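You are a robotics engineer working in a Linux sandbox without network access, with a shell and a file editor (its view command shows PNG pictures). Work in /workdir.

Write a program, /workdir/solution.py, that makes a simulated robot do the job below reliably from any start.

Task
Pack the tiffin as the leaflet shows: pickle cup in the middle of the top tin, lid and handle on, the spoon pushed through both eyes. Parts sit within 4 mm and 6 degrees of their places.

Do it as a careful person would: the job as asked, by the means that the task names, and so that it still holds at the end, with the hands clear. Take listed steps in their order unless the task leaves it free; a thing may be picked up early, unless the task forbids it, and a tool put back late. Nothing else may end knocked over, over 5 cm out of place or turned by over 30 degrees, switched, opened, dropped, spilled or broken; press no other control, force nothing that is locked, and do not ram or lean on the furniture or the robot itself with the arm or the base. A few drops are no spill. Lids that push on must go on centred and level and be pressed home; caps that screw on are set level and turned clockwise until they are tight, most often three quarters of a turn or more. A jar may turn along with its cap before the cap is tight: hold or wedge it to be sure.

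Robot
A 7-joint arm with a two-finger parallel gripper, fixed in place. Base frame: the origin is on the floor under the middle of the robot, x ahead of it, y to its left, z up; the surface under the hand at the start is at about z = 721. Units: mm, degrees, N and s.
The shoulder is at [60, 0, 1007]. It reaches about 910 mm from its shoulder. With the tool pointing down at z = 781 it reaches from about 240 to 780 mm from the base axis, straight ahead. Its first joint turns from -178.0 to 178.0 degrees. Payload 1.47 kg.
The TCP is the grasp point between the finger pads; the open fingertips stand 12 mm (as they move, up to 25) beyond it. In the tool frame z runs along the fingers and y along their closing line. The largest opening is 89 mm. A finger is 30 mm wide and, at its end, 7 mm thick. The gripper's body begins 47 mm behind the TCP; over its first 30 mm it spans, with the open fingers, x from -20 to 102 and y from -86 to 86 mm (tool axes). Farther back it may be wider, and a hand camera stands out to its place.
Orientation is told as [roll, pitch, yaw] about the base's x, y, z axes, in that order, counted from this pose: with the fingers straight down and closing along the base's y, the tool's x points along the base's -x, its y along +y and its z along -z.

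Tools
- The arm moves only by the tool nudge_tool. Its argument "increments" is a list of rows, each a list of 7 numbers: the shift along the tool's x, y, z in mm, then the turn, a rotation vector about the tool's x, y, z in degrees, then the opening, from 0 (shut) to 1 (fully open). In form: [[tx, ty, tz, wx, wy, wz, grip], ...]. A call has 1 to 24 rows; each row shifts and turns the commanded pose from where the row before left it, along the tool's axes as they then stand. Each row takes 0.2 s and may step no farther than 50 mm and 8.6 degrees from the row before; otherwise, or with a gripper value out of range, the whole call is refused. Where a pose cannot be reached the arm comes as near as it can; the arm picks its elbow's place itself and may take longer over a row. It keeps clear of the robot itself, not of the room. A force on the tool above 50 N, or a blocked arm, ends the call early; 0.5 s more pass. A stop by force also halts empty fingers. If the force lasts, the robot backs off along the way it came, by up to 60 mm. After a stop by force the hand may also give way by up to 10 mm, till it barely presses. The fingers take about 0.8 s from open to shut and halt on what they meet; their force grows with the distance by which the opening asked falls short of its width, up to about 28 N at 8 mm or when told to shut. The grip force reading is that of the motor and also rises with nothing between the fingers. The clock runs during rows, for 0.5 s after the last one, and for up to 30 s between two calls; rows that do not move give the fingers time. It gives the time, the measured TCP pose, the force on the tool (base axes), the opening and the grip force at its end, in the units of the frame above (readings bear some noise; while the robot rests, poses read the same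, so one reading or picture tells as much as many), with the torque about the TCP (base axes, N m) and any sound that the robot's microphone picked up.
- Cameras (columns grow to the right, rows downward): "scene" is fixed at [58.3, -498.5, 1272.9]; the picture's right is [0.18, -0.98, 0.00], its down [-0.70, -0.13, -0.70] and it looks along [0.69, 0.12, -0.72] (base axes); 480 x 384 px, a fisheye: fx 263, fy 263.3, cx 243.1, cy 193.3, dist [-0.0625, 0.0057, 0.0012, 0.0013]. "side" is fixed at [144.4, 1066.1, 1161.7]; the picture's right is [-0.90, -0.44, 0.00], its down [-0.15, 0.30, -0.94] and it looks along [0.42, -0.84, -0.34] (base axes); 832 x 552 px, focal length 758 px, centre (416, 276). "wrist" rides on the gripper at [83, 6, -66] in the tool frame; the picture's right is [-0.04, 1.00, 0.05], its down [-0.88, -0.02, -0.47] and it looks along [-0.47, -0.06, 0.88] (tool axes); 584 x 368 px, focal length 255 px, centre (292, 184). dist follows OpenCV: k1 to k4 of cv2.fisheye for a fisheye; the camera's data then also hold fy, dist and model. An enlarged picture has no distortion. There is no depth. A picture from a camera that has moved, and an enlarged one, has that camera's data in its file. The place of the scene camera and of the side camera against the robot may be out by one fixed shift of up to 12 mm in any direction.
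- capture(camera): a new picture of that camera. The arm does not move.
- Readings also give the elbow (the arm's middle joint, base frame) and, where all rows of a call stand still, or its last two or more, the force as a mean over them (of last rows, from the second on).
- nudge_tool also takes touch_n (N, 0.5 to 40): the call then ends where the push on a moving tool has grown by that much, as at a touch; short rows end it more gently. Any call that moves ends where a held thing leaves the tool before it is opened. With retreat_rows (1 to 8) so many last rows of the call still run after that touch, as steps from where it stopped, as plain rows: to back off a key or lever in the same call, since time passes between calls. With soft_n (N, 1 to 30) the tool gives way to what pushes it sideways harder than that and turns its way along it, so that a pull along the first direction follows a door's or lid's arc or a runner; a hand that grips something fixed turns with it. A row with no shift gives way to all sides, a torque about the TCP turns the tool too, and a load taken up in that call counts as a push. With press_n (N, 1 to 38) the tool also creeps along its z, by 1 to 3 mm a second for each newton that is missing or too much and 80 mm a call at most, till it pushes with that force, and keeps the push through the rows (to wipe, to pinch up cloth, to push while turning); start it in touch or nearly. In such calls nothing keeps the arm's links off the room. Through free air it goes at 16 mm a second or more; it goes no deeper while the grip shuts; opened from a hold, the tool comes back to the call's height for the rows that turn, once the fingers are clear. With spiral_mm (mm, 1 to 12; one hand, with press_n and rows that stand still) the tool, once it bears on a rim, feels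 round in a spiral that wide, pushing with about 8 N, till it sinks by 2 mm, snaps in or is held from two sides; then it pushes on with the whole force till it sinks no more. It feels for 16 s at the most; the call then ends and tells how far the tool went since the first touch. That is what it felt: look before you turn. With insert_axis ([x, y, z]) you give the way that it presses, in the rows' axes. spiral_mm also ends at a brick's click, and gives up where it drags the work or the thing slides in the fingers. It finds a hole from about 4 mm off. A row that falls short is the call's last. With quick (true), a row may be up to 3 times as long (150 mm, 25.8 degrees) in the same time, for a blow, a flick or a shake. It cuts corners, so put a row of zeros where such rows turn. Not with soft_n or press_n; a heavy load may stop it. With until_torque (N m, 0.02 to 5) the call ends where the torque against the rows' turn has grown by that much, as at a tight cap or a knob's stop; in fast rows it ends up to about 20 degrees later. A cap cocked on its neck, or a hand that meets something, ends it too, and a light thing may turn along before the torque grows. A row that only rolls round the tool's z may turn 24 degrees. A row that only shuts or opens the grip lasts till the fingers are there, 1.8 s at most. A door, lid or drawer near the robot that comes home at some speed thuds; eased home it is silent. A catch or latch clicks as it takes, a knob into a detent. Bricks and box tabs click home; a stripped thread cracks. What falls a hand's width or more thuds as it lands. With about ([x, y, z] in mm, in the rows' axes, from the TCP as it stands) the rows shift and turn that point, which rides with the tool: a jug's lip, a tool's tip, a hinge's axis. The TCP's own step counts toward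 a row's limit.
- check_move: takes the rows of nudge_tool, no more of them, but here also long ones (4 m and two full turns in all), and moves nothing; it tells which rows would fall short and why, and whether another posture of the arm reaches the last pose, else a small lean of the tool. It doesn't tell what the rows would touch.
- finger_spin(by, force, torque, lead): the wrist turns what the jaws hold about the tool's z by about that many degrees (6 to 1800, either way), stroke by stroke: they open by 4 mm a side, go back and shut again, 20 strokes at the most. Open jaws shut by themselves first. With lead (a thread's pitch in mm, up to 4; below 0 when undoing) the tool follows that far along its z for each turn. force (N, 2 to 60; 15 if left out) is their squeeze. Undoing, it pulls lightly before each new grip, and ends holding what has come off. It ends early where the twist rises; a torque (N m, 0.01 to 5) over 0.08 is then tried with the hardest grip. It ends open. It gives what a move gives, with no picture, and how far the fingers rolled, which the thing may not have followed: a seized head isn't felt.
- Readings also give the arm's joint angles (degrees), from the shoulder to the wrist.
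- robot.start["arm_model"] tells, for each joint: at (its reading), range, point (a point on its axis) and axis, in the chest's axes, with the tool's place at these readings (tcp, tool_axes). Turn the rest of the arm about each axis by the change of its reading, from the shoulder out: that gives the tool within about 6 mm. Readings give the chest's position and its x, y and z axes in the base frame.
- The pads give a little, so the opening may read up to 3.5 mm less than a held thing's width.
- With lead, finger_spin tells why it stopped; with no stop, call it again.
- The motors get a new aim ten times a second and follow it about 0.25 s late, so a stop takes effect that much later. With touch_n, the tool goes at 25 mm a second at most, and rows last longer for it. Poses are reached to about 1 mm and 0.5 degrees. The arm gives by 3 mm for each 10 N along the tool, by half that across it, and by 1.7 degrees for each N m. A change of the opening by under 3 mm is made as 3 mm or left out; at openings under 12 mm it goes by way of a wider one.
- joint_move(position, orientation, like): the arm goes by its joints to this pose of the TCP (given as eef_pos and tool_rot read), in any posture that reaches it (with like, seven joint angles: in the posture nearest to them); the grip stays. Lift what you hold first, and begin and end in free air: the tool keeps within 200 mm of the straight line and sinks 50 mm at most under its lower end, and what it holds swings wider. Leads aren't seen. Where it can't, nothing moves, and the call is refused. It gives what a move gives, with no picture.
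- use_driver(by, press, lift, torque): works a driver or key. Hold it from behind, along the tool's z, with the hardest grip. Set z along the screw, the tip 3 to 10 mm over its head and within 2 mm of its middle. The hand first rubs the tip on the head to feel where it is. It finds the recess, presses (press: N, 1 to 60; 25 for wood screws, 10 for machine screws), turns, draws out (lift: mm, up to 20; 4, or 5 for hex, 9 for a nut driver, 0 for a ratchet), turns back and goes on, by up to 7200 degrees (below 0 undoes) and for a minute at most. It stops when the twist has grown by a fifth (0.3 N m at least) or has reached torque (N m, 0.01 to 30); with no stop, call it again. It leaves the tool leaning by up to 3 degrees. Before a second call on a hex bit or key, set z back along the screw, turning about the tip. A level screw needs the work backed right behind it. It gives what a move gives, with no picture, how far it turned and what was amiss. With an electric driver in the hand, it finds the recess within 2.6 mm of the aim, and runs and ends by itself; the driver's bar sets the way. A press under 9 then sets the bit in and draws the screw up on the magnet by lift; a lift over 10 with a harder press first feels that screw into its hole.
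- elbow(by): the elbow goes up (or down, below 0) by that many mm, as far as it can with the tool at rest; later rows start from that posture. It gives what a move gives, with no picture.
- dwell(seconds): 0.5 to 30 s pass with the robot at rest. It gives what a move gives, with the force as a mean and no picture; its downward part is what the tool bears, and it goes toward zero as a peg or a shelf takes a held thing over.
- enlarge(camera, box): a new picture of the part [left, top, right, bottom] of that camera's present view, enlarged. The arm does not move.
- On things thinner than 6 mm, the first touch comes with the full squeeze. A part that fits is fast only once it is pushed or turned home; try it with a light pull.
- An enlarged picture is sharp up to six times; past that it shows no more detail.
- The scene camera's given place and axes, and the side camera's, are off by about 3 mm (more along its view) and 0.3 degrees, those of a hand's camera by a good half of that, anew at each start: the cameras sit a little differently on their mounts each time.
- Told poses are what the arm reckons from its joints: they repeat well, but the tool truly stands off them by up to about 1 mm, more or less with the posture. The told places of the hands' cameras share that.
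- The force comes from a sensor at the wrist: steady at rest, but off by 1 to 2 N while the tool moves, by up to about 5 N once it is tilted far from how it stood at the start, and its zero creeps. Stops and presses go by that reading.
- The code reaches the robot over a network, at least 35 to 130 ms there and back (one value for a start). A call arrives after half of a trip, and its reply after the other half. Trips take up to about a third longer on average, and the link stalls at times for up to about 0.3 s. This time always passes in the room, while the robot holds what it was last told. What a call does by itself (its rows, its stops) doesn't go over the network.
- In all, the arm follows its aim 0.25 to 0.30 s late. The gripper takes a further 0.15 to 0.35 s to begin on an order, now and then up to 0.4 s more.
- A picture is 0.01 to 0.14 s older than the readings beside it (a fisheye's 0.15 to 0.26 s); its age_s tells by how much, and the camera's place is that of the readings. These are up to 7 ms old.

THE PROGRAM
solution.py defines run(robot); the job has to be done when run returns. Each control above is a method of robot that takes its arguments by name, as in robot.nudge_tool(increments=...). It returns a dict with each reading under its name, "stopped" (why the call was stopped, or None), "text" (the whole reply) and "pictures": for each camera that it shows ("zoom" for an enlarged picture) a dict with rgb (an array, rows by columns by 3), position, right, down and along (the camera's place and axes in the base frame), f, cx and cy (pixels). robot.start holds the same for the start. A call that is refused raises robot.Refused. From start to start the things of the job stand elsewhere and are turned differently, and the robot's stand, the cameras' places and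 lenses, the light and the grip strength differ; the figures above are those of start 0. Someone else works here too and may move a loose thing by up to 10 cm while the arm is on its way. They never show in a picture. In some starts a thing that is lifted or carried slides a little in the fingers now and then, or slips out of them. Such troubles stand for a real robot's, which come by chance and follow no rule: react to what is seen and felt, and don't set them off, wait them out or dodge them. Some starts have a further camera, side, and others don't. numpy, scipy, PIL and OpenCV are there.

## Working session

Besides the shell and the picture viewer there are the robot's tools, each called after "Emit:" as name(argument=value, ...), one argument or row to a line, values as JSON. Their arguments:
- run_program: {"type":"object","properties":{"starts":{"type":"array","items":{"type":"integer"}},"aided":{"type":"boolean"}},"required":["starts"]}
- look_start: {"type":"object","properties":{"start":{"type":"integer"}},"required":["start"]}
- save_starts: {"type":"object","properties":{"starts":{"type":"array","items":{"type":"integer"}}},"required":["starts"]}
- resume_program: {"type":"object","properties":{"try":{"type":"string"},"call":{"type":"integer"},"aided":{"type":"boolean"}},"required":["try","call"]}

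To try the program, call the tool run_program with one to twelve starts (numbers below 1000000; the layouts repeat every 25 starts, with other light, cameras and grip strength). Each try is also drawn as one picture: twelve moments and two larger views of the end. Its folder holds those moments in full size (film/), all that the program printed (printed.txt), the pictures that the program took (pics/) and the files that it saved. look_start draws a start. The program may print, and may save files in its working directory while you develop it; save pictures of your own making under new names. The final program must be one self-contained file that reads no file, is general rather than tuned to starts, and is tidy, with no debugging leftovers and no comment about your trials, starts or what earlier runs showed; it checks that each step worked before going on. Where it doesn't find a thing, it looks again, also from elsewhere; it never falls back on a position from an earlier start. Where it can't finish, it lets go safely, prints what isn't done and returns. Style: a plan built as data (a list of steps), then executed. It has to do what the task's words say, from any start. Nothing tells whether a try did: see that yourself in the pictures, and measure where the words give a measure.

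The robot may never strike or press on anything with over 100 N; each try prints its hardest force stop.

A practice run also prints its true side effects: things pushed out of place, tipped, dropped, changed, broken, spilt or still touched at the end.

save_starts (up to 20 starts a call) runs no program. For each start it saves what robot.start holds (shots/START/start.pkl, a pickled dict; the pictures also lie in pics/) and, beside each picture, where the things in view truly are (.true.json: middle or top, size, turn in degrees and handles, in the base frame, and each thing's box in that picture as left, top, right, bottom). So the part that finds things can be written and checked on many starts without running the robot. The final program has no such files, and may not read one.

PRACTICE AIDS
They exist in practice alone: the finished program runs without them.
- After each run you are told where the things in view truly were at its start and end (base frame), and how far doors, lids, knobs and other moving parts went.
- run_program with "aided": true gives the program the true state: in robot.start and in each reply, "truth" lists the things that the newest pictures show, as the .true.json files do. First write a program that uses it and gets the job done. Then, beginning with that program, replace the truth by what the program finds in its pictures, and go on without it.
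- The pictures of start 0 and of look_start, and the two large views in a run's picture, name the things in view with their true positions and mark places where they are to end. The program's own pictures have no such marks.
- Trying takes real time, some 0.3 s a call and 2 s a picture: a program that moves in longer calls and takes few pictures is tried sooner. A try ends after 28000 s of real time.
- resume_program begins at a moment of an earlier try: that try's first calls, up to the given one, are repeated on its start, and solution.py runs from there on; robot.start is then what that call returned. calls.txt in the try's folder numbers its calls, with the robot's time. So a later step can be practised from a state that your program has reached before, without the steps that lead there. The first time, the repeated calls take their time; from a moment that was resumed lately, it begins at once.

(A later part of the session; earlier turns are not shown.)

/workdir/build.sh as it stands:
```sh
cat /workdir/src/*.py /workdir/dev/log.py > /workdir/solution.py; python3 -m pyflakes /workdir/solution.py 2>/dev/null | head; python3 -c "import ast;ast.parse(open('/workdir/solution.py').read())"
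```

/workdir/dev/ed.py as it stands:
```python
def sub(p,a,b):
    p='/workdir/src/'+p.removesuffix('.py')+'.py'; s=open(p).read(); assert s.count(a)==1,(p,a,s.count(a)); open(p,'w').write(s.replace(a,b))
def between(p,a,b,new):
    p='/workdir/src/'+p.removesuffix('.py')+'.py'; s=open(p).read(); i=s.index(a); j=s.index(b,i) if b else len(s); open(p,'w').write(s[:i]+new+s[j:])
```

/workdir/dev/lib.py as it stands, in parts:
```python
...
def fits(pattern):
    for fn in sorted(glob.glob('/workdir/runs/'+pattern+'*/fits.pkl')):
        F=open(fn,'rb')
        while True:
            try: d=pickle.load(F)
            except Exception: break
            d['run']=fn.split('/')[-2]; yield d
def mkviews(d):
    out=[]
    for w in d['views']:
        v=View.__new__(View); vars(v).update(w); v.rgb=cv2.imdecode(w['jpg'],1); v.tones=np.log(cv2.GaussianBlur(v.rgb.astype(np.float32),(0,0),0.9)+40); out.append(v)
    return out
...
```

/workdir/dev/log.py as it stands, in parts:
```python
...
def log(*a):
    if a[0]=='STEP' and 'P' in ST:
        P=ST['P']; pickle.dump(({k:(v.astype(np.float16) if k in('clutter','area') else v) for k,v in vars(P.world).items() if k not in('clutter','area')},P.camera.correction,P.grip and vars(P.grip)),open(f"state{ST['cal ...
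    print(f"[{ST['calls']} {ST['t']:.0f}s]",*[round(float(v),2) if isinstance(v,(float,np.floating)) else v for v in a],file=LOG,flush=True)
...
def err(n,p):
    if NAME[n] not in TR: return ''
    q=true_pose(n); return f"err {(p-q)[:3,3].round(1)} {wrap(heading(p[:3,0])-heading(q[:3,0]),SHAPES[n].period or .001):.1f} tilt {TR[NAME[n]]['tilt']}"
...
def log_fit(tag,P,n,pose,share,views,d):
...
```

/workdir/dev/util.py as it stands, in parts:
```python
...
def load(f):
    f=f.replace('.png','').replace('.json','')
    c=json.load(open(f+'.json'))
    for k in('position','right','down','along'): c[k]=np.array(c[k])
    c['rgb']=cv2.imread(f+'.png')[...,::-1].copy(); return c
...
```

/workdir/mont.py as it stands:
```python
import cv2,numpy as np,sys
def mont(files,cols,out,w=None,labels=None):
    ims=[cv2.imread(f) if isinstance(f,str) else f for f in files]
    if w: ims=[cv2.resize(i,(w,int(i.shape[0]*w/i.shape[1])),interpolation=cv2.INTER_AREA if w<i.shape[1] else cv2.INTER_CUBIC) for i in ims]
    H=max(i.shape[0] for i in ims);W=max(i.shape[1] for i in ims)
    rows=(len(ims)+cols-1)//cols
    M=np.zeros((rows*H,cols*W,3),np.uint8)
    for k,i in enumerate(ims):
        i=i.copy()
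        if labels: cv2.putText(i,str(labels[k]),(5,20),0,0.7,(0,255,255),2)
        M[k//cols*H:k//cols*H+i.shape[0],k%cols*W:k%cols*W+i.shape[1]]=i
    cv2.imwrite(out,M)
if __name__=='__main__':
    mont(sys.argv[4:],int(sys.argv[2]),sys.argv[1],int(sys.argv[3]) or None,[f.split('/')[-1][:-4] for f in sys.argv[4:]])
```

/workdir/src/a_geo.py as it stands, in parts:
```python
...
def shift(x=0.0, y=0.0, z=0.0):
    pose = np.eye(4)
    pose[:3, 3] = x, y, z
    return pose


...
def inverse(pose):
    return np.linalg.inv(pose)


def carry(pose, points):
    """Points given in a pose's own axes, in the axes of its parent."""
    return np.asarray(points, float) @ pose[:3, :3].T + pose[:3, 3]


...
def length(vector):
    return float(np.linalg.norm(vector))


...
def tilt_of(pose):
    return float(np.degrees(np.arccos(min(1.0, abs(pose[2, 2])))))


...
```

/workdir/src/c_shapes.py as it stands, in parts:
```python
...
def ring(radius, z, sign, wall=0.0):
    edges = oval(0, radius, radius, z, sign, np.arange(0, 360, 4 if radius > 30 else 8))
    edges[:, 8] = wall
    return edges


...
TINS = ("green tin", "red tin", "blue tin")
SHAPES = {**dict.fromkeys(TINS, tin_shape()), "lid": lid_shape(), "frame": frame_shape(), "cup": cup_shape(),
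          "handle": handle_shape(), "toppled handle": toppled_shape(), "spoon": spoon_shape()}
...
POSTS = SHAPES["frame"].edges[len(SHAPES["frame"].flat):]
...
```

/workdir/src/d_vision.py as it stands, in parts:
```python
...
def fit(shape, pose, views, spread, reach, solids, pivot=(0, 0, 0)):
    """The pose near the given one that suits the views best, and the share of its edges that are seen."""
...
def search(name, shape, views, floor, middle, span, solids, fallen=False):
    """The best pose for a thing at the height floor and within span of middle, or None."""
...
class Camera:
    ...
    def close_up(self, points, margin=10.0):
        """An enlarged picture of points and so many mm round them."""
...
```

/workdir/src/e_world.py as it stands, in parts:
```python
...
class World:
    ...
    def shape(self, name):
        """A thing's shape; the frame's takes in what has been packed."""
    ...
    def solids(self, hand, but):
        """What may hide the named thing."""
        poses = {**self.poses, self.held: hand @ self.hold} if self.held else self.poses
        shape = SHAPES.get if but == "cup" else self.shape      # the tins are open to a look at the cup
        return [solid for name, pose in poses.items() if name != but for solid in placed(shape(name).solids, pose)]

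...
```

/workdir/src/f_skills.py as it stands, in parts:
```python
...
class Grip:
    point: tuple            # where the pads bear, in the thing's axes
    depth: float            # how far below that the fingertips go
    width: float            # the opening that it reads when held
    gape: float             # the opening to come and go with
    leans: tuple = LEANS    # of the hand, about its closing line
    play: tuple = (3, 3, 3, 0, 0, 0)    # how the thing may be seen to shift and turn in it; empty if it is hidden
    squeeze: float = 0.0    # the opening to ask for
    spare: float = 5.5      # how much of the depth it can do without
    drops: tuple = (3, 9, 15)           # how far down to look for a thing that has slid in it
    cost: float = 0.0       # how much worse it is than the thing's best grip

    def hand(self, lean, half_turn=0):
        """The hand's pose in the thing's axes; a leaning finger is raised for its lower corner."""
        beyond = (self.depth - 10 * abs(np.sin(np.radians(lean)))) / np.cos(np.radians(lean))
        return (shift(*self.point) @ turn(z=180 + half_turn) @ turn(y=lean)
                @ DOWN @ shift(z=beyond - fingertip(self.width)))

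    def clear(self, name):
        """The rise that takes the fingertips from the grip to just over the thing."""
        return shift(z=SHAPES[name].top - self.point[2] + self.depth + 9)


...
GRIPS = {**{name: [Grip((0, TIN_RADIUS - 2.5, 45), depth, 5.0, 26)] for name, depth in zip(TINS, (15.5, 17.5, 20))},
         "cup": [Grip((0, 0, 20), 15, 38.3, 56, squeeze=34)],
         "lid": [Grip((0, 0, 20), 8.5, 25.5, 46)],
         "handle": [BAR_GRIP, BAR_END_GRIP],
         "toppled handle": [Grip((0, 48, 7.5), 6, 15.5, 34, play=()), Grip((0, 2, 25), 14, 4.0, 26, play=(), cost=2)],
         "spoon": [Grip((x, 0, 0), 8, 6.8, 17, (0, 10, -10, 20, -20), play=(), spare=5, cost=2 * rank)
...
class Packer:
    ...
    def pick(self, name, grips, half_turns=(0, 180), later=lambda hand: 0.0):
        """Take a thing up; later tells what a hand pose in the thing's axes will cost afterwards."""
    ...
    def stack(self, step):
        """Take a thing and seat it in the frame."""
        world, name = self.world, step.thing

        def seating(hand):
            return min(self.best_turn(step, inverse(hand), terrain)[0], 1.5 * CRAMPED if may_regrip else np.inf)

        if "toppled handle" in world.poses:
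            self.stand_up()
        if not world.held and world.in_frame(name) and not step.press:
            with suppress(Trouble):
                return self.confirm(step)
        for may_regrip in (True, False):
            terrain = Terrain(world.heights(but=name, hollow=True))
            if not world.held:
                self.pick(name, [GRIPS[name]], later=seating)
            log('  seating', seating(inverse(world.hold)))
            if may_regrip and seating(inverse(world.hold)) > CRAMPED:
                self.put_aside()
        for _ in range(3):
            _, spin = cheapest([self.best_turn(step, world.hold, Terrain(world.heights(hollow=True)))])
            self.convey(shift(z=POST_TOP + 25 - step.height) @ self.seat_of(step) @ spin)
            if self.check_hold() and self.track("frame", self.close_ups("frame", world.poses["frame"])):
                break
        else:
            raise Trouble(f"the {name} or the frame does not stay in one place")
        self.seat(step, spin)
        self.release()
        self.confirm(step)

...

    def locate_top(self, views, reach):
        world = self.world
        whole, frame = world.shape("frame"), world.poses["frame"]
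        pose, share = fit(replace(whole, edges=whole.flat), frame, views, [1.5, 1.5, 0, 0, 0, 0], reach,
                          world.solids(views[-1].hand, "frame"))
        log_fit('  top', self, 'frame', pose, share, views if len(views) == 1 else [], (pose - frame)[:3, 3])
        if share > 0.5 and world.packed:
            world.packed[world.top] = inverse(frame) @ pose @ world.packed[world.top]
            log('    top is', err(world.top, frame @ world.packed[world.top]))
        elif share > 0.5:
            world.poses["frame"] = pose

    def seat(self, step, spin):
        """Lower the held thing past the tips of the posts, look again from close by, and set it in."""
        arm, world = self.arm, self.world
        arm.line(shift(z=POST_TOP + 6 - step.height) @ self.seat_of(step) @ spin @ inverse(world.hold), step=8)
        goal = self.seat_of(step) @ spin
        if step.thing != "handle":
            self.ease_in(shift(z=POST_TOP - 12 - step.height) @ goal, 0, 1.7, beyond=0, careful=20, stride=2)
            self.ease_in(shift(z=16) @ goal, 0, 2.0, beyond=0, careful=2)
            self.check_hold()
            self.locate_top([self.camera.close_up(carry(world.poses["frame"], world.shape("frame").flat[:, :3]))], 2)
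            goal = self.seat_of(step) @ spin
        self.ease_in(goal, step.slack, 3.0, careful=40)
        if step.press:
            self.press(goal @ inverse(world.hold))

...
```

```bash
cd /workdir/runs/048_start224 && python3 /workdir/mont.py /tmp/m.jpg 2 584 f07.jpg f08.jpg f11.jpg f13.jpg
```

```text
(no output)
```

View /tmp/m.jpg

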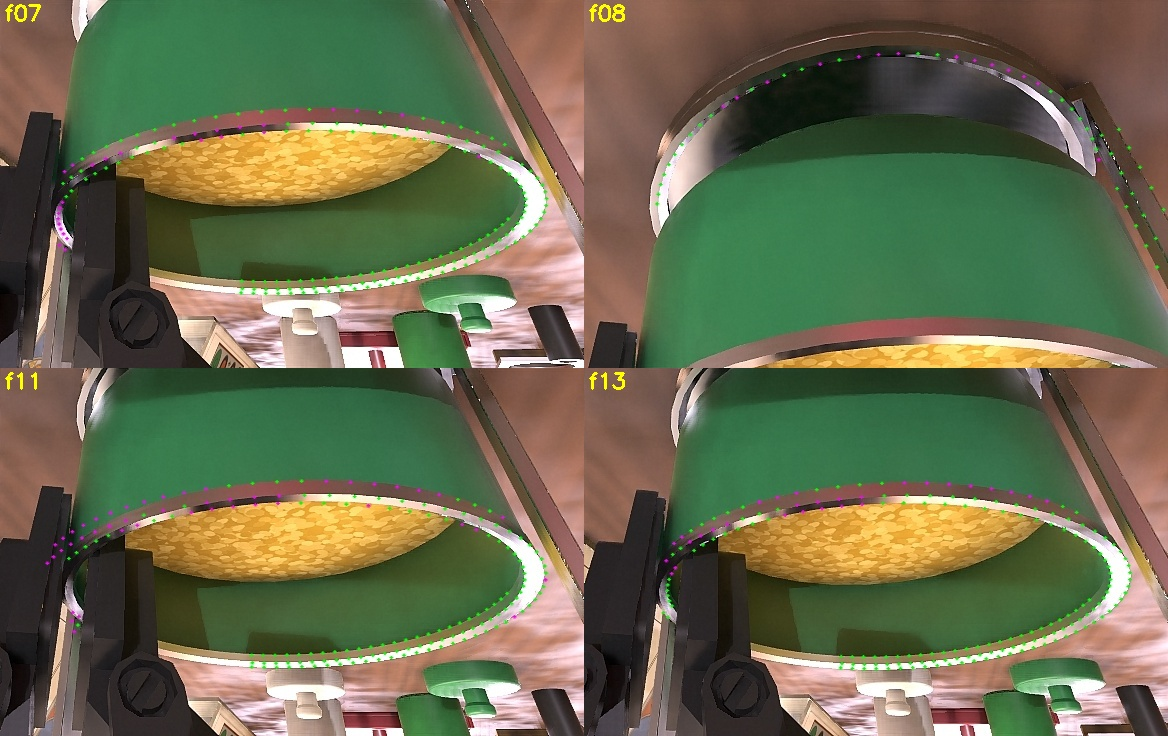

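```bash
cd /workdir && python3 - <<'EOF'
import glob,re,numpy as np
def v(s): return np.array([float(x) for x in s.split()])
R={}
for f in sorted(glob.glob('/workdir/runs/0[34]*/log.txt')):
    hold=None
    for l in open(f):
        m=re.search(r'hold2 ([a-z ]+) ([\d.]+) .*err \[(.*?)\]',l)
        if m: name,hold=m[1],v(m[3])
        m=re.search(r'top frame ([\d.]+) \[(.*?)\] err \[(.*?)\]',l)
        if m: sh,d,e=float(m[1]),v(m[2]),v(m[3])
        if m and name=='green tin': R.setdefault(name,[]).append((sh,np.hypot(*d[:2]),np.hypot(*(e-d-hold)[:2]),np.hypot(*(e-hold)[:2])))
        m=re.search(r'top is err \[(.*?)\]',l)
        if m: e=v(m[1]); R.setdefault(name,[]).append((sh,np.hypot(*d[:2]),np.hypot(*(e-d-hold)[:2]),np.hypot(*(e-hold)[:2])))
np.set_printoptions(precision=2,suppress=True)
for k,r in R.items():
    r=np.array(r); print(k,len(r),'share pct',np.percentile(r[:,0],[5,25,50]),'rms before/after',np.sqrt((r[:,2:]**2).mean(0)),'max',r[:,2:].max(0))
r=np.array(R['green tin']); print(r[np.argsort(r[:,0])][:14].T)
EOF
```

```text
green tin 49 share pct [0.4  0.52 0.57] rms before/after [1.19 1.41] max [3.22 4.27]
red tin 49 share pct [0.78 0.93 0.96] rms before/after [0.99 0.71] max [1.95 1.39]
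blue tin 47 share pct [0.82 0.93 0.98] rms before/after [1.02 0.86] max [2.07 1.78]
cup 47 share pct [0.84 0.86 0.92] rms before/after [0.8  0.75] max [1.69 1.3 ]
lid 47 share pct [0.8  0.9  0.95] rms before/after [0.71 0.68] max [1.63 1.36]
[[0.   0.3  0.38 0.43 0.48 0.49 0.49 0.5  0.5  0.5  0.51 0.52 0.52 0.52]
 [0.   2.34 2.65 0.39 1.5  3.05 0.56 2.58 0.28 2.26 0.23 2.6  2.37 0.78]
 [1.1  0.31 1.15 0.49 1.76 1.42 0.6  1.29 0.64 2.83 1.34 1.44 0.06 1.39]
 [1.1  2.2  1.5  0.58 2.69 1.88 0.86 1.4  0.45 1.4  1.12 1.63 2.4  0.61]]
```

```bash
cd /workdir/dev && cat > t19.py <<'EOF'
exec(open('lib.py').read())
D=[];hold=None
for pat in ('03[056]','04[58]'):
  for d in fits(pat):
    if d['tag']=='hold2': hold=d
    if d['tag']=='top' and hold['name']=='green tin':
        d['he']=hold['pose'][:2,3]-hold['truth']['centre'][:2]; D.append(d)
pickle.dump(D,open('/tmp/tops.pkl','wb'))
ims=[]
for d in D[::4][:9]:
    V=mkviews(d); t=d['truth']; ims.append(cv2.resize(V[0].rgb[...,::-1],(520,328)))
cv2.imwrite('/tmp/m.jpg',np.vstack([np.hstack(ims[k:k+3]) for k in (0,3,6)]))
EOF
python3 t19.py
```

```text
(no output)
```

View /tmp/m.jpg

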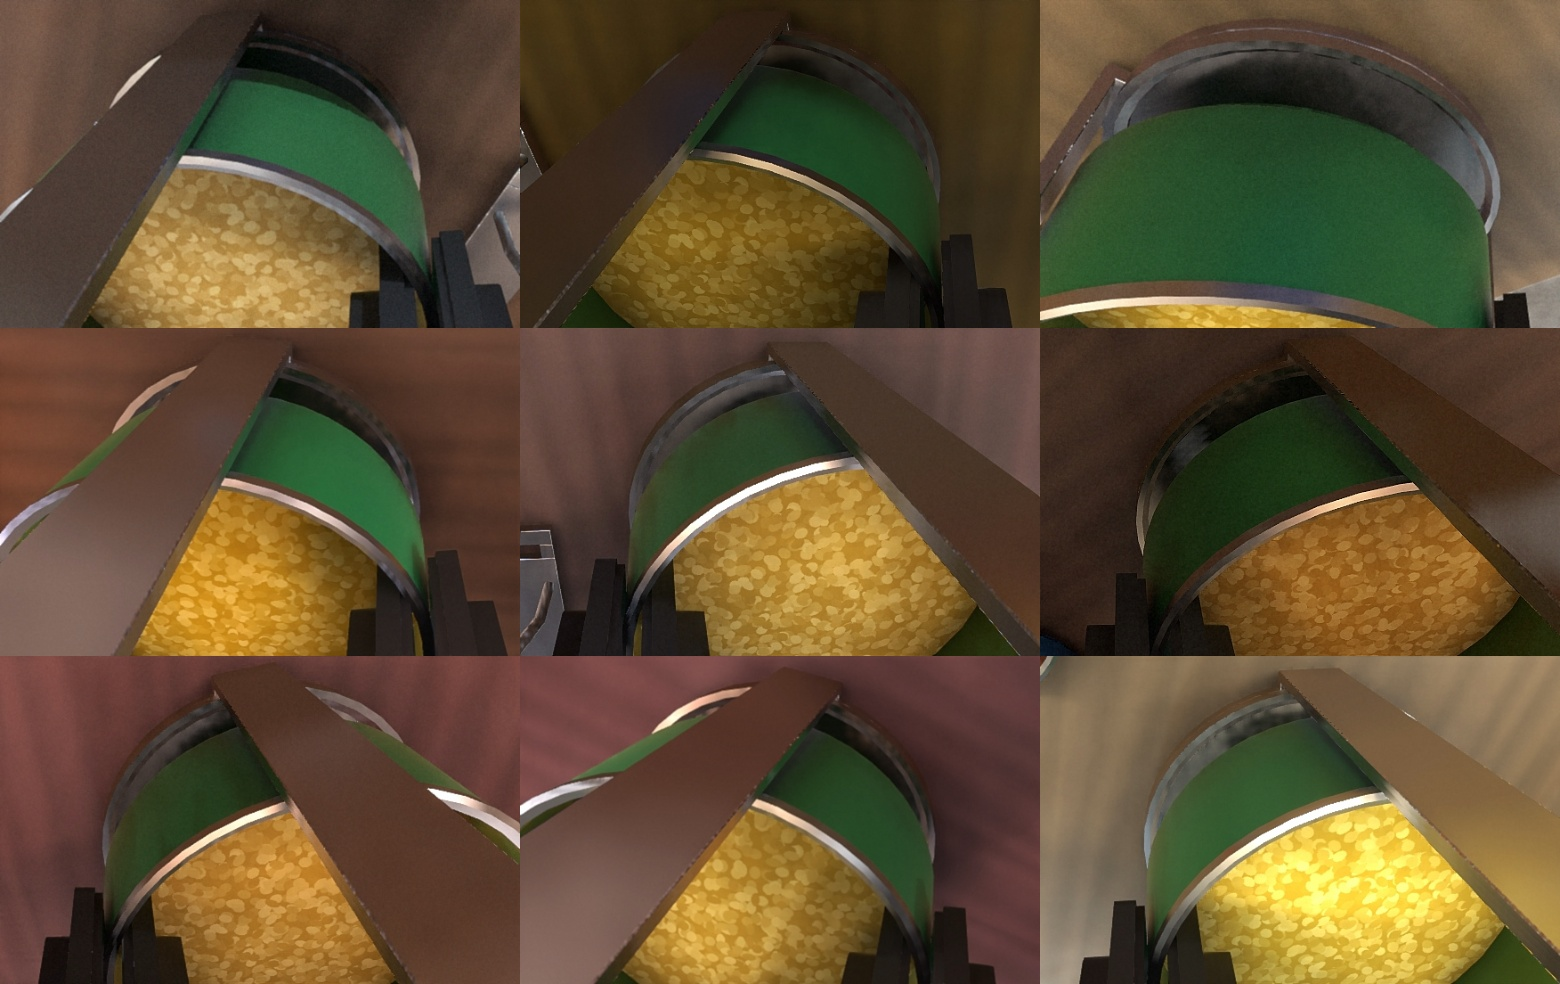

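```bash
cd /workdir/dev && cat > t19.py <<'EOF'
exec(open('lib.py').read())
import re
D=pickle.load(open('/tmp/tops.pkl','rb'))
F=SHAPES['frame']; out={}
for d in D:
    l=[l for l in open(f"/workdir/runs/{d['run']}/log.txt") if d['f'] in l][0]
    dd=np.array([float(x) for x in re.search(r'top frame [\d.]+ \[(.*?)\]',l)[1].split()])
    start=shift(*-dd)@d['pose']; V=mkviews(d); T=np.array(d['truth']['centre'][:2])+d['he']
    out.setdefault('none',[]).append((length(start[:2,3]-T),0))
    for k,e in dict(foot=F.flat,posts=POSTS,all=F.edges,lip=np.vstack([ring(51,8,0),ring(48,8,0),POSTS]),lip2=np.vstack([ring(51,8,0),ring(47.3,8,0),POSTS])).items():
      for sp in (1.5,):
        p,s=fit(replace(F,edges=e),start,V,[sp,sp,0,0,0,0],2,d['solids']); out.setdefault(k+str(sp),[]).append((length(p[:2,3]-T),s))
for k,r in out.items(): r=np.array(r); print(k,len(r),np.sqrt((r[:,0]**2).mean()).round(2),np.percentile(r[:,0],[50,90,100]),np.percentile(r[:,1],[10,50]))
EOF
python3 t19.py
```

```text
none 43 1.2 [0.81 1.6  3.22] [0. 0.]
foot1.5 43 1.43 [0.89 2.27 4.32] [0.5  0.57]
posts1.5 43 1.13 [0.72 1.63 3.3 ] [0.48 0.92]
all1.5 43 1.34 [0.83 2.12 4.22] [0.79 0.89]
lip1.5 43 1.09 [0.74 1.34 3.49] [0.82 0.88]
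lip21.5 43 1.08 [0.8  1.31 3.41] [0.79 0.92]
```

```bash
cd /workdir/dev && cat > t20.py <<'EOF'
exec(open('lib.py').read())
import re
prev=None
for pat in ('03[056]','04[58]'):
  for d in fits(pat):
    if d['tag'] not in('hold2','SLID') or d['name']=='spoon': continue
    L=open(f"/workdir/runs/{d['run']}/log.txt").read().split('\n'); i=[k for k,l in enumerate(L) if d['f'] in l][0]
    hand=d['views'][0]['hand']
    if d['tag']=='hold2' and 'advance [' in L[i-1]:
        V=mkviews(d); p=hand@hold; sh=SHAPES[d['name']]
        for r in (4,2.5): p,s=fit(sh,p,V,(0.3,0.2,0.5,2,2,0),r,d['solids'],d['grip'])
        c=np.array(d['truth']['centre']); m=[0,0,{'cup':13,'lid':13,'handle':29}.get(d['name'],24)]
        print(d['run'][4:],d['name'][:5],d['f'][:3],'old',round(d['share'],2),(carry(d['pose'],m)-c).round(1),'new',round(s,2),(carry(p,m)-c).round(1),round(tilt_of(p),1),d['truth']['tilt']); hold=inverse(hand)@p
    elif d['tag']=='hold2' or 'advance [' not in L[i-2]: hold=inverse(hand)@d['pose']
EOF
python3 t20.py | sed 's/  */ /g'
```

```text
start7 green f09 old 0.8 [5. 1.6 2.4] new 0.81 [1.8 1. 1.1] 0.7 1
start7 green f10 old 0.78 [6. 2.1 2.6] new 0.81 [0.9 1. 0.8] 0.9 1
start7 green f11 old 0.8 [7.9 2.2 3.3] new 0.86 [0.1 0.4 0.5] 1.2 1
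start7 green f12 old 0.77 [6.4 1.5 2.9] new 0.86 [-0.2 -0.1 0.6] 1.3 1
start7 green f13 old 0.81 [8.5 2.4 3.4] new 0.87 [-0.9 0.3 0.1] 1.5 1
start7 green f14 old 0.74 [10.2 3. 4.5] new 0.88 [-0.7 0.4 0.8] 1.8 2
start8 blue f25 old 0.89 [0.3 1.2 0.4] new 0.86 [0.1 0.6 0. ] 0.0 0
start209 blue f27 old 0.94 [-1.1 -0.1 -0.4] new 0.91 [-0.5 -0.2 -0. ] 0.1 0
start224 green f09 old 0.8 [ 1.2 -2.2 2.8] new 0.84 [-0.2 0.9 1.6] 0.8 1
start224 green f10 old 0.81 [ 1.9 -3.1 3.4] new 0.86 [0.2 1. 1.8] 1.0 1
start224 green f11 old 0.74 [ 2.7 -5.4 3.9] new 0.85 [-0. 1. 1.5] 1.2 1
start224 green f12 old 0.67 [ 3.6 -6.9 4.3] new 0.82 [0.3 0.8 1.5] 1.9 2
start224 green f14 old 0.84 [-0.1 0.6 1.8] new 0.85 [-0. 0.6 1.9] 0.1 0
```

```bash
cd /workdir/dev && cat > t20.py <<'EOF'
exec(open('lib.py').read())
import re
SP=dict(A=(3,3,3,0,0,0),B=(0.3,0.2,0.5,2,2,0),C=(1,0.2,1,0.5,0.5,0),D=(3,3,3,1,1,0),E=(3,3,3,.2,.2,0))
out={}; H={}
for pat in ('03[56]','04[58]'):
  for d in fits(pat):
    if d['tag']=='track' and d['name'] in TINS: H={}
    if d['tag']=='SLID': H={}
    if d['tag']!='hold2' or d['name'] not in TINS: continue
    hand=d['views'][0]['hand']
    if not H: H={k:inverse(hand)@d['pose'] for k in SP}; continue
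    V=mkviews(d); c=np.array(d['truth']['centre'])
    for k,sp in SP.items():
        p=p0=hand@H[k]
        for r in (4,2.5): p,s=fit(SHAPES[d['name']],p,V,sp,r,d['solids'],d['grip'])
        H[k]=inverse(hand)@p
        if d['share']>.6: out.setdefault((d['truth']['tilt']>0,k),[]).append((length((p-p0)[:2,3]),length((carry(p,[0,0,24])-c)[:2]),length((p[:3,3]-c)[:2]),tilt_of(p),s))
for k,r in sorted(out.items()): r=np.array(r); print(k,len(r),np.sqrt((r**2).mean(0)),r.max(0))
EOF
python3 t20.py | sed 's/  */ /g'
```

```text
(False, 'A') 135 [0.34 0.93 0.95 0.25 0.89] [0.98 2.4 2.37 0.5 0.98]
(False, 'B') 135 [0.36 0.79 0.81 0.32 0.89] [1.16 1.76 1.82 0.72 0.98]
(False, 'C') 135 [0.41 0.78 0.8 0.33 0.89] [1.96 1.77 1.83 1.21 0.98]
(False, 'D') 135 [0.97 1.06 1.17 0.48 0.89] [5.03 3.31 4.1 2.04 0.98]
(False, 'E') 135 [0.46 0.83 0.85 0.32 0.89] [2.12 1.78 1.84 0.85 0.98]
(True, 'A') 116 [0.75 2.37 2.36 0.23 0.88] [ 4.26 10.47 10.44 0.54 0.99]
(True, 'B') 116 [0.54 1.08 1.1 0.7 0.89] [1.96 4.34 4.43 1.86 0.99]
(True, 'C') 116 [0.52 1.04 1.07 0.7 0.89] [2.49 3.81 3.88 1.86 0.99]
(True, 'D') 116 [1. 1.1 1.2 0.78 0.89] [5.42 3.17 3.6 1.87 0.99]
(True, 'E') 116 [0.66 0.96 1. 0.67 0.89] [5.45 2.32 2.35 1.86 0.99]
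```

```bash
cd /workdir/dev && cat > t20.py <<'EOF'
exec(open('lib.py').read())
import re
SP=dict(A=(3,3,3,0,0,0),C=(1,0.2,1,0.5,0.5,0),Cc=(1,0.2,1,0.5,0.5,0),E=(3,3,3,.2,.2,0),F=(.5,.5,1,.3,.3,0),Fc=(.5,.5,1,.3,.3,0),Gc=(.3,.2,.5,1,1,0),H=(1,1,1,.3,.3,0))
out={}; H={}
for pat in ('03[56]','04[58]'):
  for d in fits(pat):
    if d['tag']=='track' and d['name'] in TINS: H={}; ok=True
    if d['tag']=='SLID': ok=False
    if d['tag']!='hold2' or d['name'] not in TINS or not ok: continue
    hand=d['views'][0]['hand']; first=not H
    if first:
        l=[l for l in open(f"/workdir/runs/{d['run']}/log.txt") if d['f'] in l][0]
        dd=np.array([float(x) for x in re.search(r'tin [\d.]+ \[(.*?)\]',l)[1].split()])
        h=inverse(hand)@d['pose']@shift(*-dd[:3])
        H={k:(shift(y=-carry(h,d['grip'])[1])@h if 'c' in k else h) for k in SP}
    V=mkviews(d); c=np.array(d['truth']['centre'])
    for k,sp in SP.items():
        p=p0=hand@H[k]
        for r in (4,2.5): p,s=fit(SHAPES[d['name']],p,V,sp,r,d['solids'],d['grip'])
        H[k]=inverse(hand)@p
        if d['share']>.6 and not first: out.setdefault((d['truth']['tilt']>0,k),[]).append((length((p-p0)[:2,3]),length((carry(p,[0,0,24])-c)[:2]),length((p[:3,3]-c)[:2]),tilt_of(p),s))
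for k,r in sorted(out.items()): r=np.array(r); print(k,len(r),np.sqrt((r**2).mean(0)),r.max(0))
EOF
python3 t20.py | sed 's/  */ /g'
```

```text
(False, 'A') 134 [0.34 0.93 0.95 0.25 0.89] [0.99 2.41 2.37 0.5 0.98]
(False, 'C') 134 [0.38 0.81 0.84 0.34 0.89] [1.93 1.78 1.84 1.21 0.98]
(False, 'Cc') 134 [0.37 0.82 0.84 0.34 0.89] [1.94 1.8 1.87 1.19 0.98]
(False, 'E') 134 [0.43 0.84 0.87 0.33 0.89] [2.15 1.81 1.88 0.86 0.98]
(False, 'F') 134 [0.36 0.82 0.85 0.32 0.89] [0.86 1.81 1.88 0.66 0.98]
(False, 'Fc') 134 [0.39 0.83 0.87 0.34 0.89] [1.91 1.81 1.88 0.8 0.98]
(False, 'Gc') 134 [0.32 0.8 0.83 0.34 0.89] [1.1 1.79 1.86 0.72 0.98]
(False, 'H') 134 [0.53 0.84 0.88 0.35 0.89] [2.64 1.81 1.93 0.94 0.98]
(True, 'A') 116 [0.83 2.37 2.36 0.23 0.88] [ 4.23 10.4 10.36 0.54 0.99]
(True, 'C') 116 [0.43 0.96 1.04 0.76 0.89] [1.56 2.14 2.8 1.98 0.99]
(True, 'Cc') 116 [0.39 0.94 1.01 0.75 0.89] [1.04 2.23 2.24 1.86 0.99]
(True, 'E') 116 [0.5 0.95 0.99 0.69 0.89] [2.02 2.26 2.27 1.86 0.98]
(True, 'F') 116 [0.43 0.93 0.98 0.72 0.89] [1.49 2.23 2.23 1.87 0.98]
(True, 'Fc') 116 [0.44 0.93 0.98 0.72 0.89] [1.77 2.23 2.24 1.87 0.98]
(True, 'Gc') 116 [0.43 0.92 1.01 0.79 0.89] [1.76 2.21 2.26 2.15 0.99]
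(True, 'H') 116 [0.53 0.94 0.99 0.72 0.89] [2.12 2.22 2.22 1.87 0.99]
```

```bash
cd /workdir/dev && for n in lid cup; do sed -e "s/in TINS/in ['$n']/g; s/r'tin /r'$n /; s/\[0,0,24\]/[0,0,13]/; s/^SP=.*/SP=dict(A=(3,3,3,0,0,0),F=(.5,.5,1,.3,.3,0))/" t20.py > t21.py; python3 t21.py | sed 's/  */ /g'; done
```

```text
(False, 'A') 72 [0.35 0.88 0.89 0.26 0.84] [0.65 2.5 2.59 0.45 0.93]
(False, 'F') 72 [0.36 0.86 0.87 0.45 0.86] [0.73 2.4 2.55 0.91 0.96]
(True, 'A') 2 [0.44 1. 1.08 0.45 0.82] [0.46 1.09 1.16 0.45 0.82]
(True, 'F') 2 [0.36 0.93 1.05 0.98 0.84] [0.5 1.05 1.14 1.03 0.85]
(False, 'A') 88 [0.42 0.72 0.72 0.22 0.92] [1.1 1.56 1.6 0.42 1. ]
(False, 'F') 88 [0.32 0.75 0.79 0.46 0.92] [0.91 1.8 1.85 0.91 1. ]
(True, 'A') 4 [0.6 0.9 0.9 0.3 0.9] [0.89 1.06 1.07 0.42 1. ]
(True, 'F') 4 [0.43 0.84 0.84 0.39 0.9 ] [0.72 1.1 1.13 0.49 1. ]
```

```bash
cd /workdir/dev && cat > e1.py <<'EOF'
from ed import *
sub('f_skills','''    play: tuple = (3, 3, 3, 0, 0, 0)    # how the thing may be seen to shift and turn in it; empty if it is hidden
''','''    play: tuple = (0.5, 0.5, 1, 0.3, 0.3, 0)    # how the thing may shift and turn in it; empty if that can't be seen
''')
sub('f_skills','self.pick(name, [GRIPS[name]], later=seating)','self.pick(name, GRIPS[name], later=seating)')
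between('f_skills','    def locate_top(self','    def seat(self','''    def locate_top(self):
        """Measure the uppermost tin's rim from where the hand stands, so that the arm's own errors cancel."""
        world = self.world
        whole, frame = world.shape("frame"), world.poses["frame"]
        views = [self.camera.close_up(carry(frame, whole.flat[:, :3]))]
        pose, share = fit(replace(whole, edges=whole.flat), frame, views, [1.5, 1.5, 0, 0, 0, 0], 2,
                          world.solids(self.arm.pose, "frame"))
        log_fit('  top', self, 'frame', pose, share, views, (pose - frame)[:3, 3])
        if share > 0.5:
            world.packed[world.top] = inverse(frame) @ pose @ world.packed[world.top]
            log('    top is', err(world.top, frame @ world.packed[world.top]))

''')
sub('f_skills','''            self.locate_top([self.camera.close_up(carry(world.poses["frame"], world.shape("frame").flat[:, :3]))], 2)
''','''            if world.packed:
                self.locate_top()
''')
EOF
python3 e1.py; cd ..; sh build.sh
```

```text
(no output)
```

Emit:
run_program(
  starts=[216,218,232,233,234,235,236,237,238,239],
  aided=true,
)

```text
start 216: the program ran to its end; ended at 1118 s after 844 calls; force stops 0; side effects: none; picture: runs/049_start216/film.png
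truly, at the start (base frame, mm): tiffin frame middle [454.0, 404.0, 807.0], turned -23.0 degrees; green tiffin tin middle [199.0, 452.0, 743.0], turned -70.0 degrees; red tiffin tin middle [336.0, 573.0, 743.0], turned 29.0 degrees; blue tiffin tin middle [562.0, 303.0, 743.0], turned -60.0 degrees; pickle cup middle [279.0, 638.0, 732.0], turned -19.0 degrees; tiffin lid middle [430.0, 174.0, 732.0], turned -29.0 degrees; tiffin handle middle [372.0, 363.0, 748.0], turned -52.0 degrees; locking spoon middle [293.0, 327.0, 737.0], turned -47.0 degrees; spoon rest middle [296.0, 324.0, 728.0], turned -47.0 degrees
truly, at the end (base frame, mm): tiffin frame middle [454.0, 404.0, 807.0], turned -23.0 degrees; green tiffin tin middle [455.0, 405.0, 747.0], turned -151.0 degrees; red tiffin tin middle [455.0, 405.0, 789.0], turned -42.0 degrees; blue tiffin tin middle [455.0, 404.0, 831.0], turned -93.0 degrees; pickle cup middle [455.0, 405.0, 832.0], turned -91.0 degrees; tiffin lid middle [455.0, 404.0, 862.0], turned -59.0 degrees; tiffin handle middle [455.0, 403.0, 905.0], turned 157.0 degrees; locking spoon middle [436.0, 412.0, 880.0], turned 157.0 degrees; spoon rest middle [296.0, 324.0, 728.0], turned -47.0 degrees; stirring spoon middle [77.0, 543.0, 785.0], turned -34.0 degrees; stirring spoon middle [40.0, 568.0, 785.0], turned -34.0 degrees; green pot lid middle [180.0, 666.0, 732.0], turned -7.0 degrees; white pot lid middle [251.0, 710.0, 732.0], turned 51.0 degrees; carrier handle middle [-5.0, 597.0, 796.0], turned 56.0 degrees; spoon block middle [33.0, 571.0, 737.0], turned -34.0 degrees; leaflet middle [614.0, 641.0, 852.0], turned -46.0 degrees
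The tiffin is packed.

start 218: the program ran to its end; ended at 1098 s after 851 calls; force stops 0; side effects: none; picture: runs/049_start218/film.png
truly, at the start (base frame, mm): tiffin frame middle [601.0, 397.0, 808.0], turned -5.0 degrees; green tiffin tin middle [360.0, 610.0, 744.0], turned 169.0 degrees; red tiffin tin middle [591.0, 257.0, 744.0], turned 49.0 degrees; blue tiffin tin middle [564.0, 596.0, 744.0], turned -147.0 degrees; pickle cup middle [336.0, 394.0, 733.0], turned -58.0 degrees; tiffin lid middle [397.0, 249.0, 733.0], turned 25.0 degrees; tiffin handle middle [460.0, 458.0, 749.0], turned -98.0 degrees; locking spoon middle [403.0, 443.0, 738.0], turned -84.0 degrees; spoon rest middle [392.0, 433.0, 729.0], turned -80.0 degrees
truly, at the end (base frame, mm): tiffin frame middle [601.0, 397.0, 808.0], turned -5.0 degrees; green tiffin tin middle [602.0, 397.0, 748.0], turned 115.0 degrees; red tiffin tin middle [602.0, 397.0, 790.0], turned 35.0 degrees; blue tiffin tin middle [601.0, 397.0, 832.0], turned -122.0 degrees; pickle cup middle [601.0, 397.0, 833.0], turned -73.0 degrees; tiffin lid middle [602.0, 397.0, 863.0], turned 1.0 degrees; tiffin handle middle [601.0, 396.0, 906.0], turned 175.0 degrees; locking spoon middle [581.0, 399.0, 881.0], turned 176.0 degrees; spoon rest middle [392.0, 433.0, 729.0], turned -80.0 degrees; stirring spoon middle [330.0, 740.0, 786.0], turned -99.0 degrees; leaflet middle [837.0, 426.0, 853.0], turned -93.0 degrees
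The tiffin is packed.

start 232: the program ran to its end; ended at 1309 s after 982 calls; force stops 0; side effects: none; picture: runs/049_start232/film.png
truly, at the start (base frame, mm): tiffin frame middle [444.0, 219.0, 807.0], turned -72.0 degrees; green tiffin tin middle [563.0, 589.0, 743.0], turned 163.0 degrees; red tiffin tin middle [391.0, 570.0, 743.0], turned 11.0 degrees; blue tiffin tin middle [554.0, 309.0, 743.0], turned -13.0 degrees; pickle cup middle [597.0, 448.0, 732.0], turned -174.0 degrees; tiffin lid middle [320.0, 221.0, 732.0], turned -84.0 degrees; tiffin handle middle [417.0, 416.0, 748.0], turned -65.0 degrees; locking spoon middle [319.0, 396.0, 725.0], turned -102.0 degrees; spoon rest middle [321.0, 382.0, 728.0], turned -52.0 degrees
truly, at the end (base frame, mm): tiffin frame middle [444.0, 219.0, 807.0], turned -72.0 degrees; green tiffin tin middle [445.0, 220.0, 747.0], turned -66.0 degrees; red tiffin tin middle [445.0, 219.0, 789.0], turned 49.0 degrees; blue tiffin tin middle [444.0, 219.0, 831.0], turned 25.0 degrees; pickle cup middle [445.0, 219.0, 832.0], turned -146.0 degrees; tiffin lid middle [444.0, 219.0, 862.0], turned -125.0 degrees; tiffin handle middle [444.0, 219.0, 905.0], turned -72.0 degrees; locking spoon middle [451.0, 200.0, 880.0], turned -72.0 degrees
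find the parts, attempt 1: out of reach
spoon off its rest, attempt 1: the fingers do not get down beside the spoon
The tiffin is packed.

start 233: the program ran to its end; ended at 1207 s after 907 calls; force stops 0; side effects: none; picture: runs/049_start233/film.png
truly, at the start (base frame, mm): tiffin frame middle [635.0, 313.0, 813.0], turned -178.0 degrees; green tiffin tin middle [656.0, 129.0, 749.0], turned -155.0 degrees; red tiffin tin middle [438.0, 523.0, 749.0], turned -97.0 degrees; blue tiffin tin middle [583.0, 476.0, 749.0], turned 2.0 degrees; pickle cup middle [547.0, 380.0, 738.0], turned 17.0 degrees; tiffin lid middle [404.0, 167.0, 739.0], turned 118.0 degrees; tiffin handle middle [537.0, 163.0, 754.0], turned 62.0 degrees; locking spoon middle [374.0, 332.0, 743.0], turned -110.0 degrees
truly, at the end (base frame, mm): tiffin frame middle [635.0, 313.0, 813.0], turned -178.0 degrees; green tiffin tin middle [635.0, 313.0, 753.0], turned -143.0 degrees; red tiffin tin middle [635.0, 314.0, 795.0], turned -136.0 degrees; blue tiffin tin middle [636.0, 314.0, 837.0], turned -36.0 degrees; pickle cup middle [636.0, 313.0, 838.0], turned -131.0 degrees; tiffin lid middle [636.0, 314.0, 869.0], turned 110.0 degrees; tiffin handle middle [635.0, 313.0, 911.0], turned -178.0 degrees; locking spoon middle [615.0, 312.0, 886.0], turned -179.0 degrees; spoon rest middle [371.0, 322.0, 734.0], turned -80.0 degrees; stirring spoon middle [439.0, 629.0, 791.0], turned -85.0 degrees; stirring spoon middle [435.0, 673.0, 791.0], turned -85.0 degrees; leaflet middle [865.0, 340.0, 858.0], turned -100.0 degrees
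spoon off its rest, attempt 1: the fingers did not close on the spoon
The tiffin is packed.

start 234: the program ran to its end; ended at 1171 s after 903 calls; force stops 0; side effects: none; picture: runs/049_start234/film.png
truly, at the start (base frame, mm): tiffin frame middle [487.0, 51.0, 816.0], turned -129.0 degrees; green tiffin tin middle [705.0, 277.0, 752.0], turned 148.0 degrees; red tiffin tin middle [717.0, 54.0, 752.0], turned -85.0 degrees; blue tiffin tin middle [334.0, 45.0, 752.0], turned 71.0 degrees; pickle cup middle [361.0, 334.0, 741.0], turned 90.0 degrees; tiffin lid middle [338.0, 220.0, 741.0], turned 7.0 degrees; tiffin handle middle [529.0, 162.0, 757.0], turned 180.0 degrees; locking spoon middle [508.0, 267.0, 734.0], turned -165.0 degrees; spoon rest middle [504.0, 260.0, 737.0], turned -128.0 degrees; leaflet middle [545.0, -144.0, 860.0], turned -178.0 degrees
truly, at the end (base frame, mm): tiffin frame middle [487.0, 51.0, 816.0], turned -129.0 degrees; green tiffin tin middle [487.0, 51.0, 756.0], turned 159.0 degrees; red tiffin tin middle [487.0, 51.0, 798.0], turned -65.0 degrees; blue tiffin tin middle [488.0, 51.0, 840.0], turned -30.0 degrees; pickle cup middle [488.0, 51.0, 841.0], turned 71.0 degrees; tiffin lid middle [487.0, 51.0, 871.0], turned -3.0 degrees; tiffin handle middle [487.0, 51.0, 914.0], turned -129.0 degrees; locking spoon middle [500.0, 66.0, 889.0], turned 51.0 degrees; spoon rest middle [504.0, 260.0, 737.0], turned -128.0 degrees; stirring spoon middle [810.0, 285.0, 794.0], turned -168.0 degrees; stirring spoon middle [853.0, 295.0, 794.0], turned -168.0 degrees; leaflet middle [545.0, -144.0, 860.0], turned -178.0 degrees; green pot lid middle [832.0, 139.0, 741.0], turned -61.0 degrees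; carrier handle middle [905.0, 307.0, 805.0], turned -78.0 degrees; spoon block middle [860.0, 297.0, 746.0], turned -168.0 degrees; white pot lid middle [838.0, 43.0, 741.0], turned -50.0 degrees
spoon off its rest, attempt 1: the fingers do not get down beside the spoon
The tiffin is packed.

start 235: the program ran to its end; ended at 1177 s after 878 calls; force stops 0; side effects: none; picture: runs/049_start235/film.png
truly, at the start (base frame, mm): tiffin frame middle [671.0, -2.0, 812.0], turned -145.0 degrees; green tiffin tin middle [767.0, 169.0, 748.0], turned -164.0 degrees; red tiffin tin middle [660.0, 269.0, 748.0], turned -59.0 degrees; blue tiffin tin middle [548.0, -157.0, 748.0], turned 158.0 degrees; pickle cup middle [583.0, 119.0, 737.0], turned 62.0 degrees; tiffin lid middle [480.0, -35.0, 737.0], turned -9.0 degrees; tiffin handle middle [389.0, 141.0, 753.0], turned 46.0 degrees; locking spoon middle [495.0, 154.0, 742.0], turned -139.0 degrees; spoon rest middle [485.0, 163.0, 733.0], turned 73.0 degrees; stirring spoon middle [705.0, 392.0, 790.0], turned -122.0 degrees; stirring spoon middle [729.0, 429.0, 790.0], turned -122.0 degrees; carrier handle middle [757.0, 475.0, 801.0], turned -32.0 degrees; spoon block middle [733.0, 436.0, 742.0], turned -122.0 degrees
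truly, at the end (base frame, mm): tiffin frame middle [671.0, -2.0, 812.0], turned -145.0 degrees; green tiffin tin middle [672.0, -3.0, 752.0], turned -99.0 degrees; red tiffin tin middle [672.0, -2.0, 794.0], turned -53.0 degrees; blue tiffin tin middle [671.0, -1.0, 836.0], turned -178.0 degrees; pickle cup middle [672.0, -2.0, 837.0], turned 77.0 degrees; tiffin lid middle [671.0, -1.0, 867.0], turned 35.0 degrees; tiffin handle middle [671.0, -3.0, 910.0], turned 36.0 degrees; locking spoon middle [655.0, -14.0, 885.0], turned -145.0 degrees; leaflet middle [824.0, -140.0, 857.0], turned -133.0 degrees; spoon rest middle [486.0, 163.0, 733.0], turned 73.0 degrees
spoon off its rest, attempt 1: the fingers do not get down beside the spoon
The tiffin is packed.

start 236: the program ran to its end; ended at 1297 s after 939 calls; force stops 0; side effects: none; picture: runs/049_start236/film.png
truly, at the start (base frame, mm): tiffin frame middle [595.0, 9.0, 819.0], turned -23.0 degrees; green tiffin tin middle [485.0, -113.0, 755.0], turned -23.0 degrees; red tiffin tin middle [683.0, 97.0, 755.0], turned -142.0 degrees; blue tiffin tin middle [617.0, 266.0, 755.0], turned 136.0 degrees; pickle cup middle [844.0, 140.0, 744.0], turned -134.0 degrees; tiffin lid middle [359.0, -10.0, 745.0], turned 67.0 degrees; tiffin handle middle [539.0, 108.0, 760.0], turned -138.0 degrees; locking spoon middle [472.0, 200.0, 746.0], turned -123.0 degrees
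truly, at the end (base frame, mm): tiffin frame middle [595.0, 9.0, 819.0], turned -23.0 degrees; green tiffin tin middle [596.0, 9.0, 759.0], turned -15.0 degrees; red tiffin tin middle [595.0, 10.0, 801.0], turned -175.0 degrees; blue tiffin tin middle [595.0, 9.0, 843.0], turned 113.0 degrees; pickle cup middle [596.0, 10.0, 844.0], turned 104.0 degrees; tiffin lid middle [595.0, 9.0, 875.0], turned 55.0 degrees; tiffin handle middle [595.0, 10.0, 917.0], turned 157.0 degrees; locking spoon middle [577.0, 17.0, 892.0], turned 157.0 degrees; spoon rest middle [473.0, 178.0, 740.0], turned -100.0 degrees; leaflet middle [778.0, -121.0, 864.0], turned -131.0 degrees
The tiffin is packed.

start 237: the program ran to its end; ended at 1395 s after 1064 calls; force stops 0; side effects: none; picture: runs/049_start237/film.png
truly, at the start (base frame, mm): tiffin frame middle [448.0, 530.0, 804.0], turned -103.0 degrees; green tiffin tin middle [495.0, 729.0, 740.0], turned 6.0 degrees; red tiffin tin middle [300.0, 685.0, 740.0], turned -98.0 degrees; blue tiffin tin middle [498.0, 370.0, 740.0], turned 75.0 degrees; pickle cup middle [354.0, 491.0, 729.0], turned 170.0 degrees; tiffin lid middle [347.0, 339.0, 729.0], turned -32.0 degrees; tiffin handle middle [384.0, 614.0, 745.0], turned 12.0 degrees; locking spoon middle [200.0, 506.0, 730.0], turned -85.0 degrees
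truly, at the end (base frame, mm): tiffin frame middle [450.0, 532.0, 804.0], turned -101.0 degrees; green tiffin tin middle [451.0, 533.0, 744.0], turned -22.0 degrees; red tiffin tin middle [451.0, 533.0, 786.0], turned -148.0 degrees; blue tiffin tin middle [450.0, 533.0, 828.0], turned 147.0 degrees; pickle cup middle [451.0, 533.0, 829.0], turned 70.0 degrees; tiffin lid middle [451.0, 533.0, 859.0], turned -22.0 degrees; tiffin handle middle [451.0, 533.0, 902.0], turned 80.0 degrees; locking spoon middle [446.0, 513.0, 877.0], turned -100.0 degrees; spoon rest middle [214.0, 496.0, 725.0], turned -50.0 degrees; leaflet middle [696.0, 583.0, 849.0], turned -94.0 degrees
green tin into the frame, attempt 1: the green tin does not sit right
The tiffin is packed.

start 238: the program ran to its end; ended at 1541 s after 1119 calls; force stops 0; side effects: none; picture: runs/049_start238/film.png
truly, at the start (base frame, mm): tiffin frame middle [614.0, 394.0, 809.0], turned -90.0 degrees; green tiffin tin middle [599.0, 599.0, 745.0], turned 120.0 degrees; red tiffin tin middle [601.0, 237.0, 745.0], turned 28.0 degrees; blue tiffin tin middle [457.0, 609.0, 745.0], turned -106.0 degrees; pickle cup middle [328.0, 456.0, 734.0], turned -97.0 degrees; tiffin lid middle [361.0, 217.0, 734.0], turned 15.0 degrees; tiffin handle middle [479.0, 437.0, 750.0], turned 90.0 degrees; locking spoon middle [396.0, 420.0, 735.0], turned -86.0 degrees; spoon rest middle [382.0, 404.0, 730.0], turned -131.0 degrees
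truly, at the end (base frame, mm): tiffin frame middle [614.0, 394.0, 809.0], turned -90.0 degrees; green tiffin tin middle [615.0, 394.0, 749.0], turned 68.0 degrees; red tiffin tin middle [614.0, 394.0, 791.0], turned 8.0 degrees; blue tiffin tin middle [613.0, 394.0, 833.0], turned -177.0 degrees; pickle cup middle [614.0, 393.0, 834.0], turned -68.0 degrees; tiffin lid middle [613.0, 393.0, 864.0], turned 45.0 degrees; tiffin handle middle [614.0, 394.0, 907.0], turned 90.0 degrees; locking spoon middle [614.0, 374.0, 885.0], turned -91.0 degrees; leaflet middle [828.0, 449.0, 854.0], turned -100.0 degrees; spoon rest middle [381.0, 404.0, 730.0], turned -132.0 degrees
spoon off its rest, attempt 1: stopped in row 5: the held thing left the tool; the commanded pose is now the measured one
spoon off its rest, attempt 2: the fingers do not get down beside the spoon
spoon through both eyes, attempt 1: the spoon catches on its way through the eyes
spoon through both eyes, attempt 2: stopped in row 4: the held thing left the tool; the commanded pose is now the measured one
The tiffin is packed.

start 239: the program ran to its end; ended at 1321 s after 962 calls; force stops 0; side effects: none; picture: runs/049_start239/film.png
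truly, at the start (base frame, mm): tiffin frame middle [538.0, 312.0, 823.0], turned -98.0 degrees; green tiffin tin middle [554.0, 153.0, 759.0], turned 98.0 degrees; red tiffin tin middle [395.0, 463.0, 759.0], turned -168.0 degrees; blue tiffin tin middle [584.0, 505.0, 759.0], turned 98.0 degrees; pickle cup middle [466.0, 384.0, 748.0], turned 40.0 degrees; tiffin lid middle [373.0, 139.0, 748.0], turned -21.0 degrees; tiffin handle middle [384.0, 269.0, 764.0], turned -72.0 degrees; locking spoon middle [289.0, 368.0, 740.0], turned -98.0 degrees; spoon rest middle [290.0, 361.0, 744.0], turned -66.0 degrees; stirring spoon middle [338.0, 633.0, 801.0], turned -72.0 degrees; stirring spoon middle [324.0, 675.0, 801.0], turned -72.0 degrees; carrier handle middle [307.0, 726.0, 811.0], turned 18.0 degrees; spoon block middle [321.0, 682.0, 753.0], turned -72.0 degrees
truly, at the end (base frame, mm): tiffin frame middle [538.0, 312.0, 823.0], turned -98.0 degrees; green tiffin tin middle [538.0, 313.0, 763.0], turned 170.0 degrees; red tiffin tin middle [539.0, 312.0, 805.0], turned -156.0 degrees; blue tiffin tin middle [539.0, 312.0, 847.0], turned -180.0 degrees; pickle cup middle [538.0, 311.0, 848.0], turned 172.0 degrees; tiffin lid middle [539.0, 312.0, 878.0], turned 12.0 degrees; tiffin handle middle [538.0, 312.0, 921.0], turned -98.0 degrees; locking spoon middle [535.0, 292.0, 895.0], turned -98.0 degrees; leaflet middle [781.0, 382.0, 867.0], turned -85.0 degrees; spoon rest middle [290.0, 361.0, 744.0], turned -66.0 degrees
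red tin onto the green one, attempt 1: stopped in row 6: the held thing left the tool; the commanded pose is now the measured one
handle over both posts, attempt 1: the handle has slid in the fingers
spoon off its rest, attempt 1: the fingers do not get down beside the spoon
The tiffin is packed.
```

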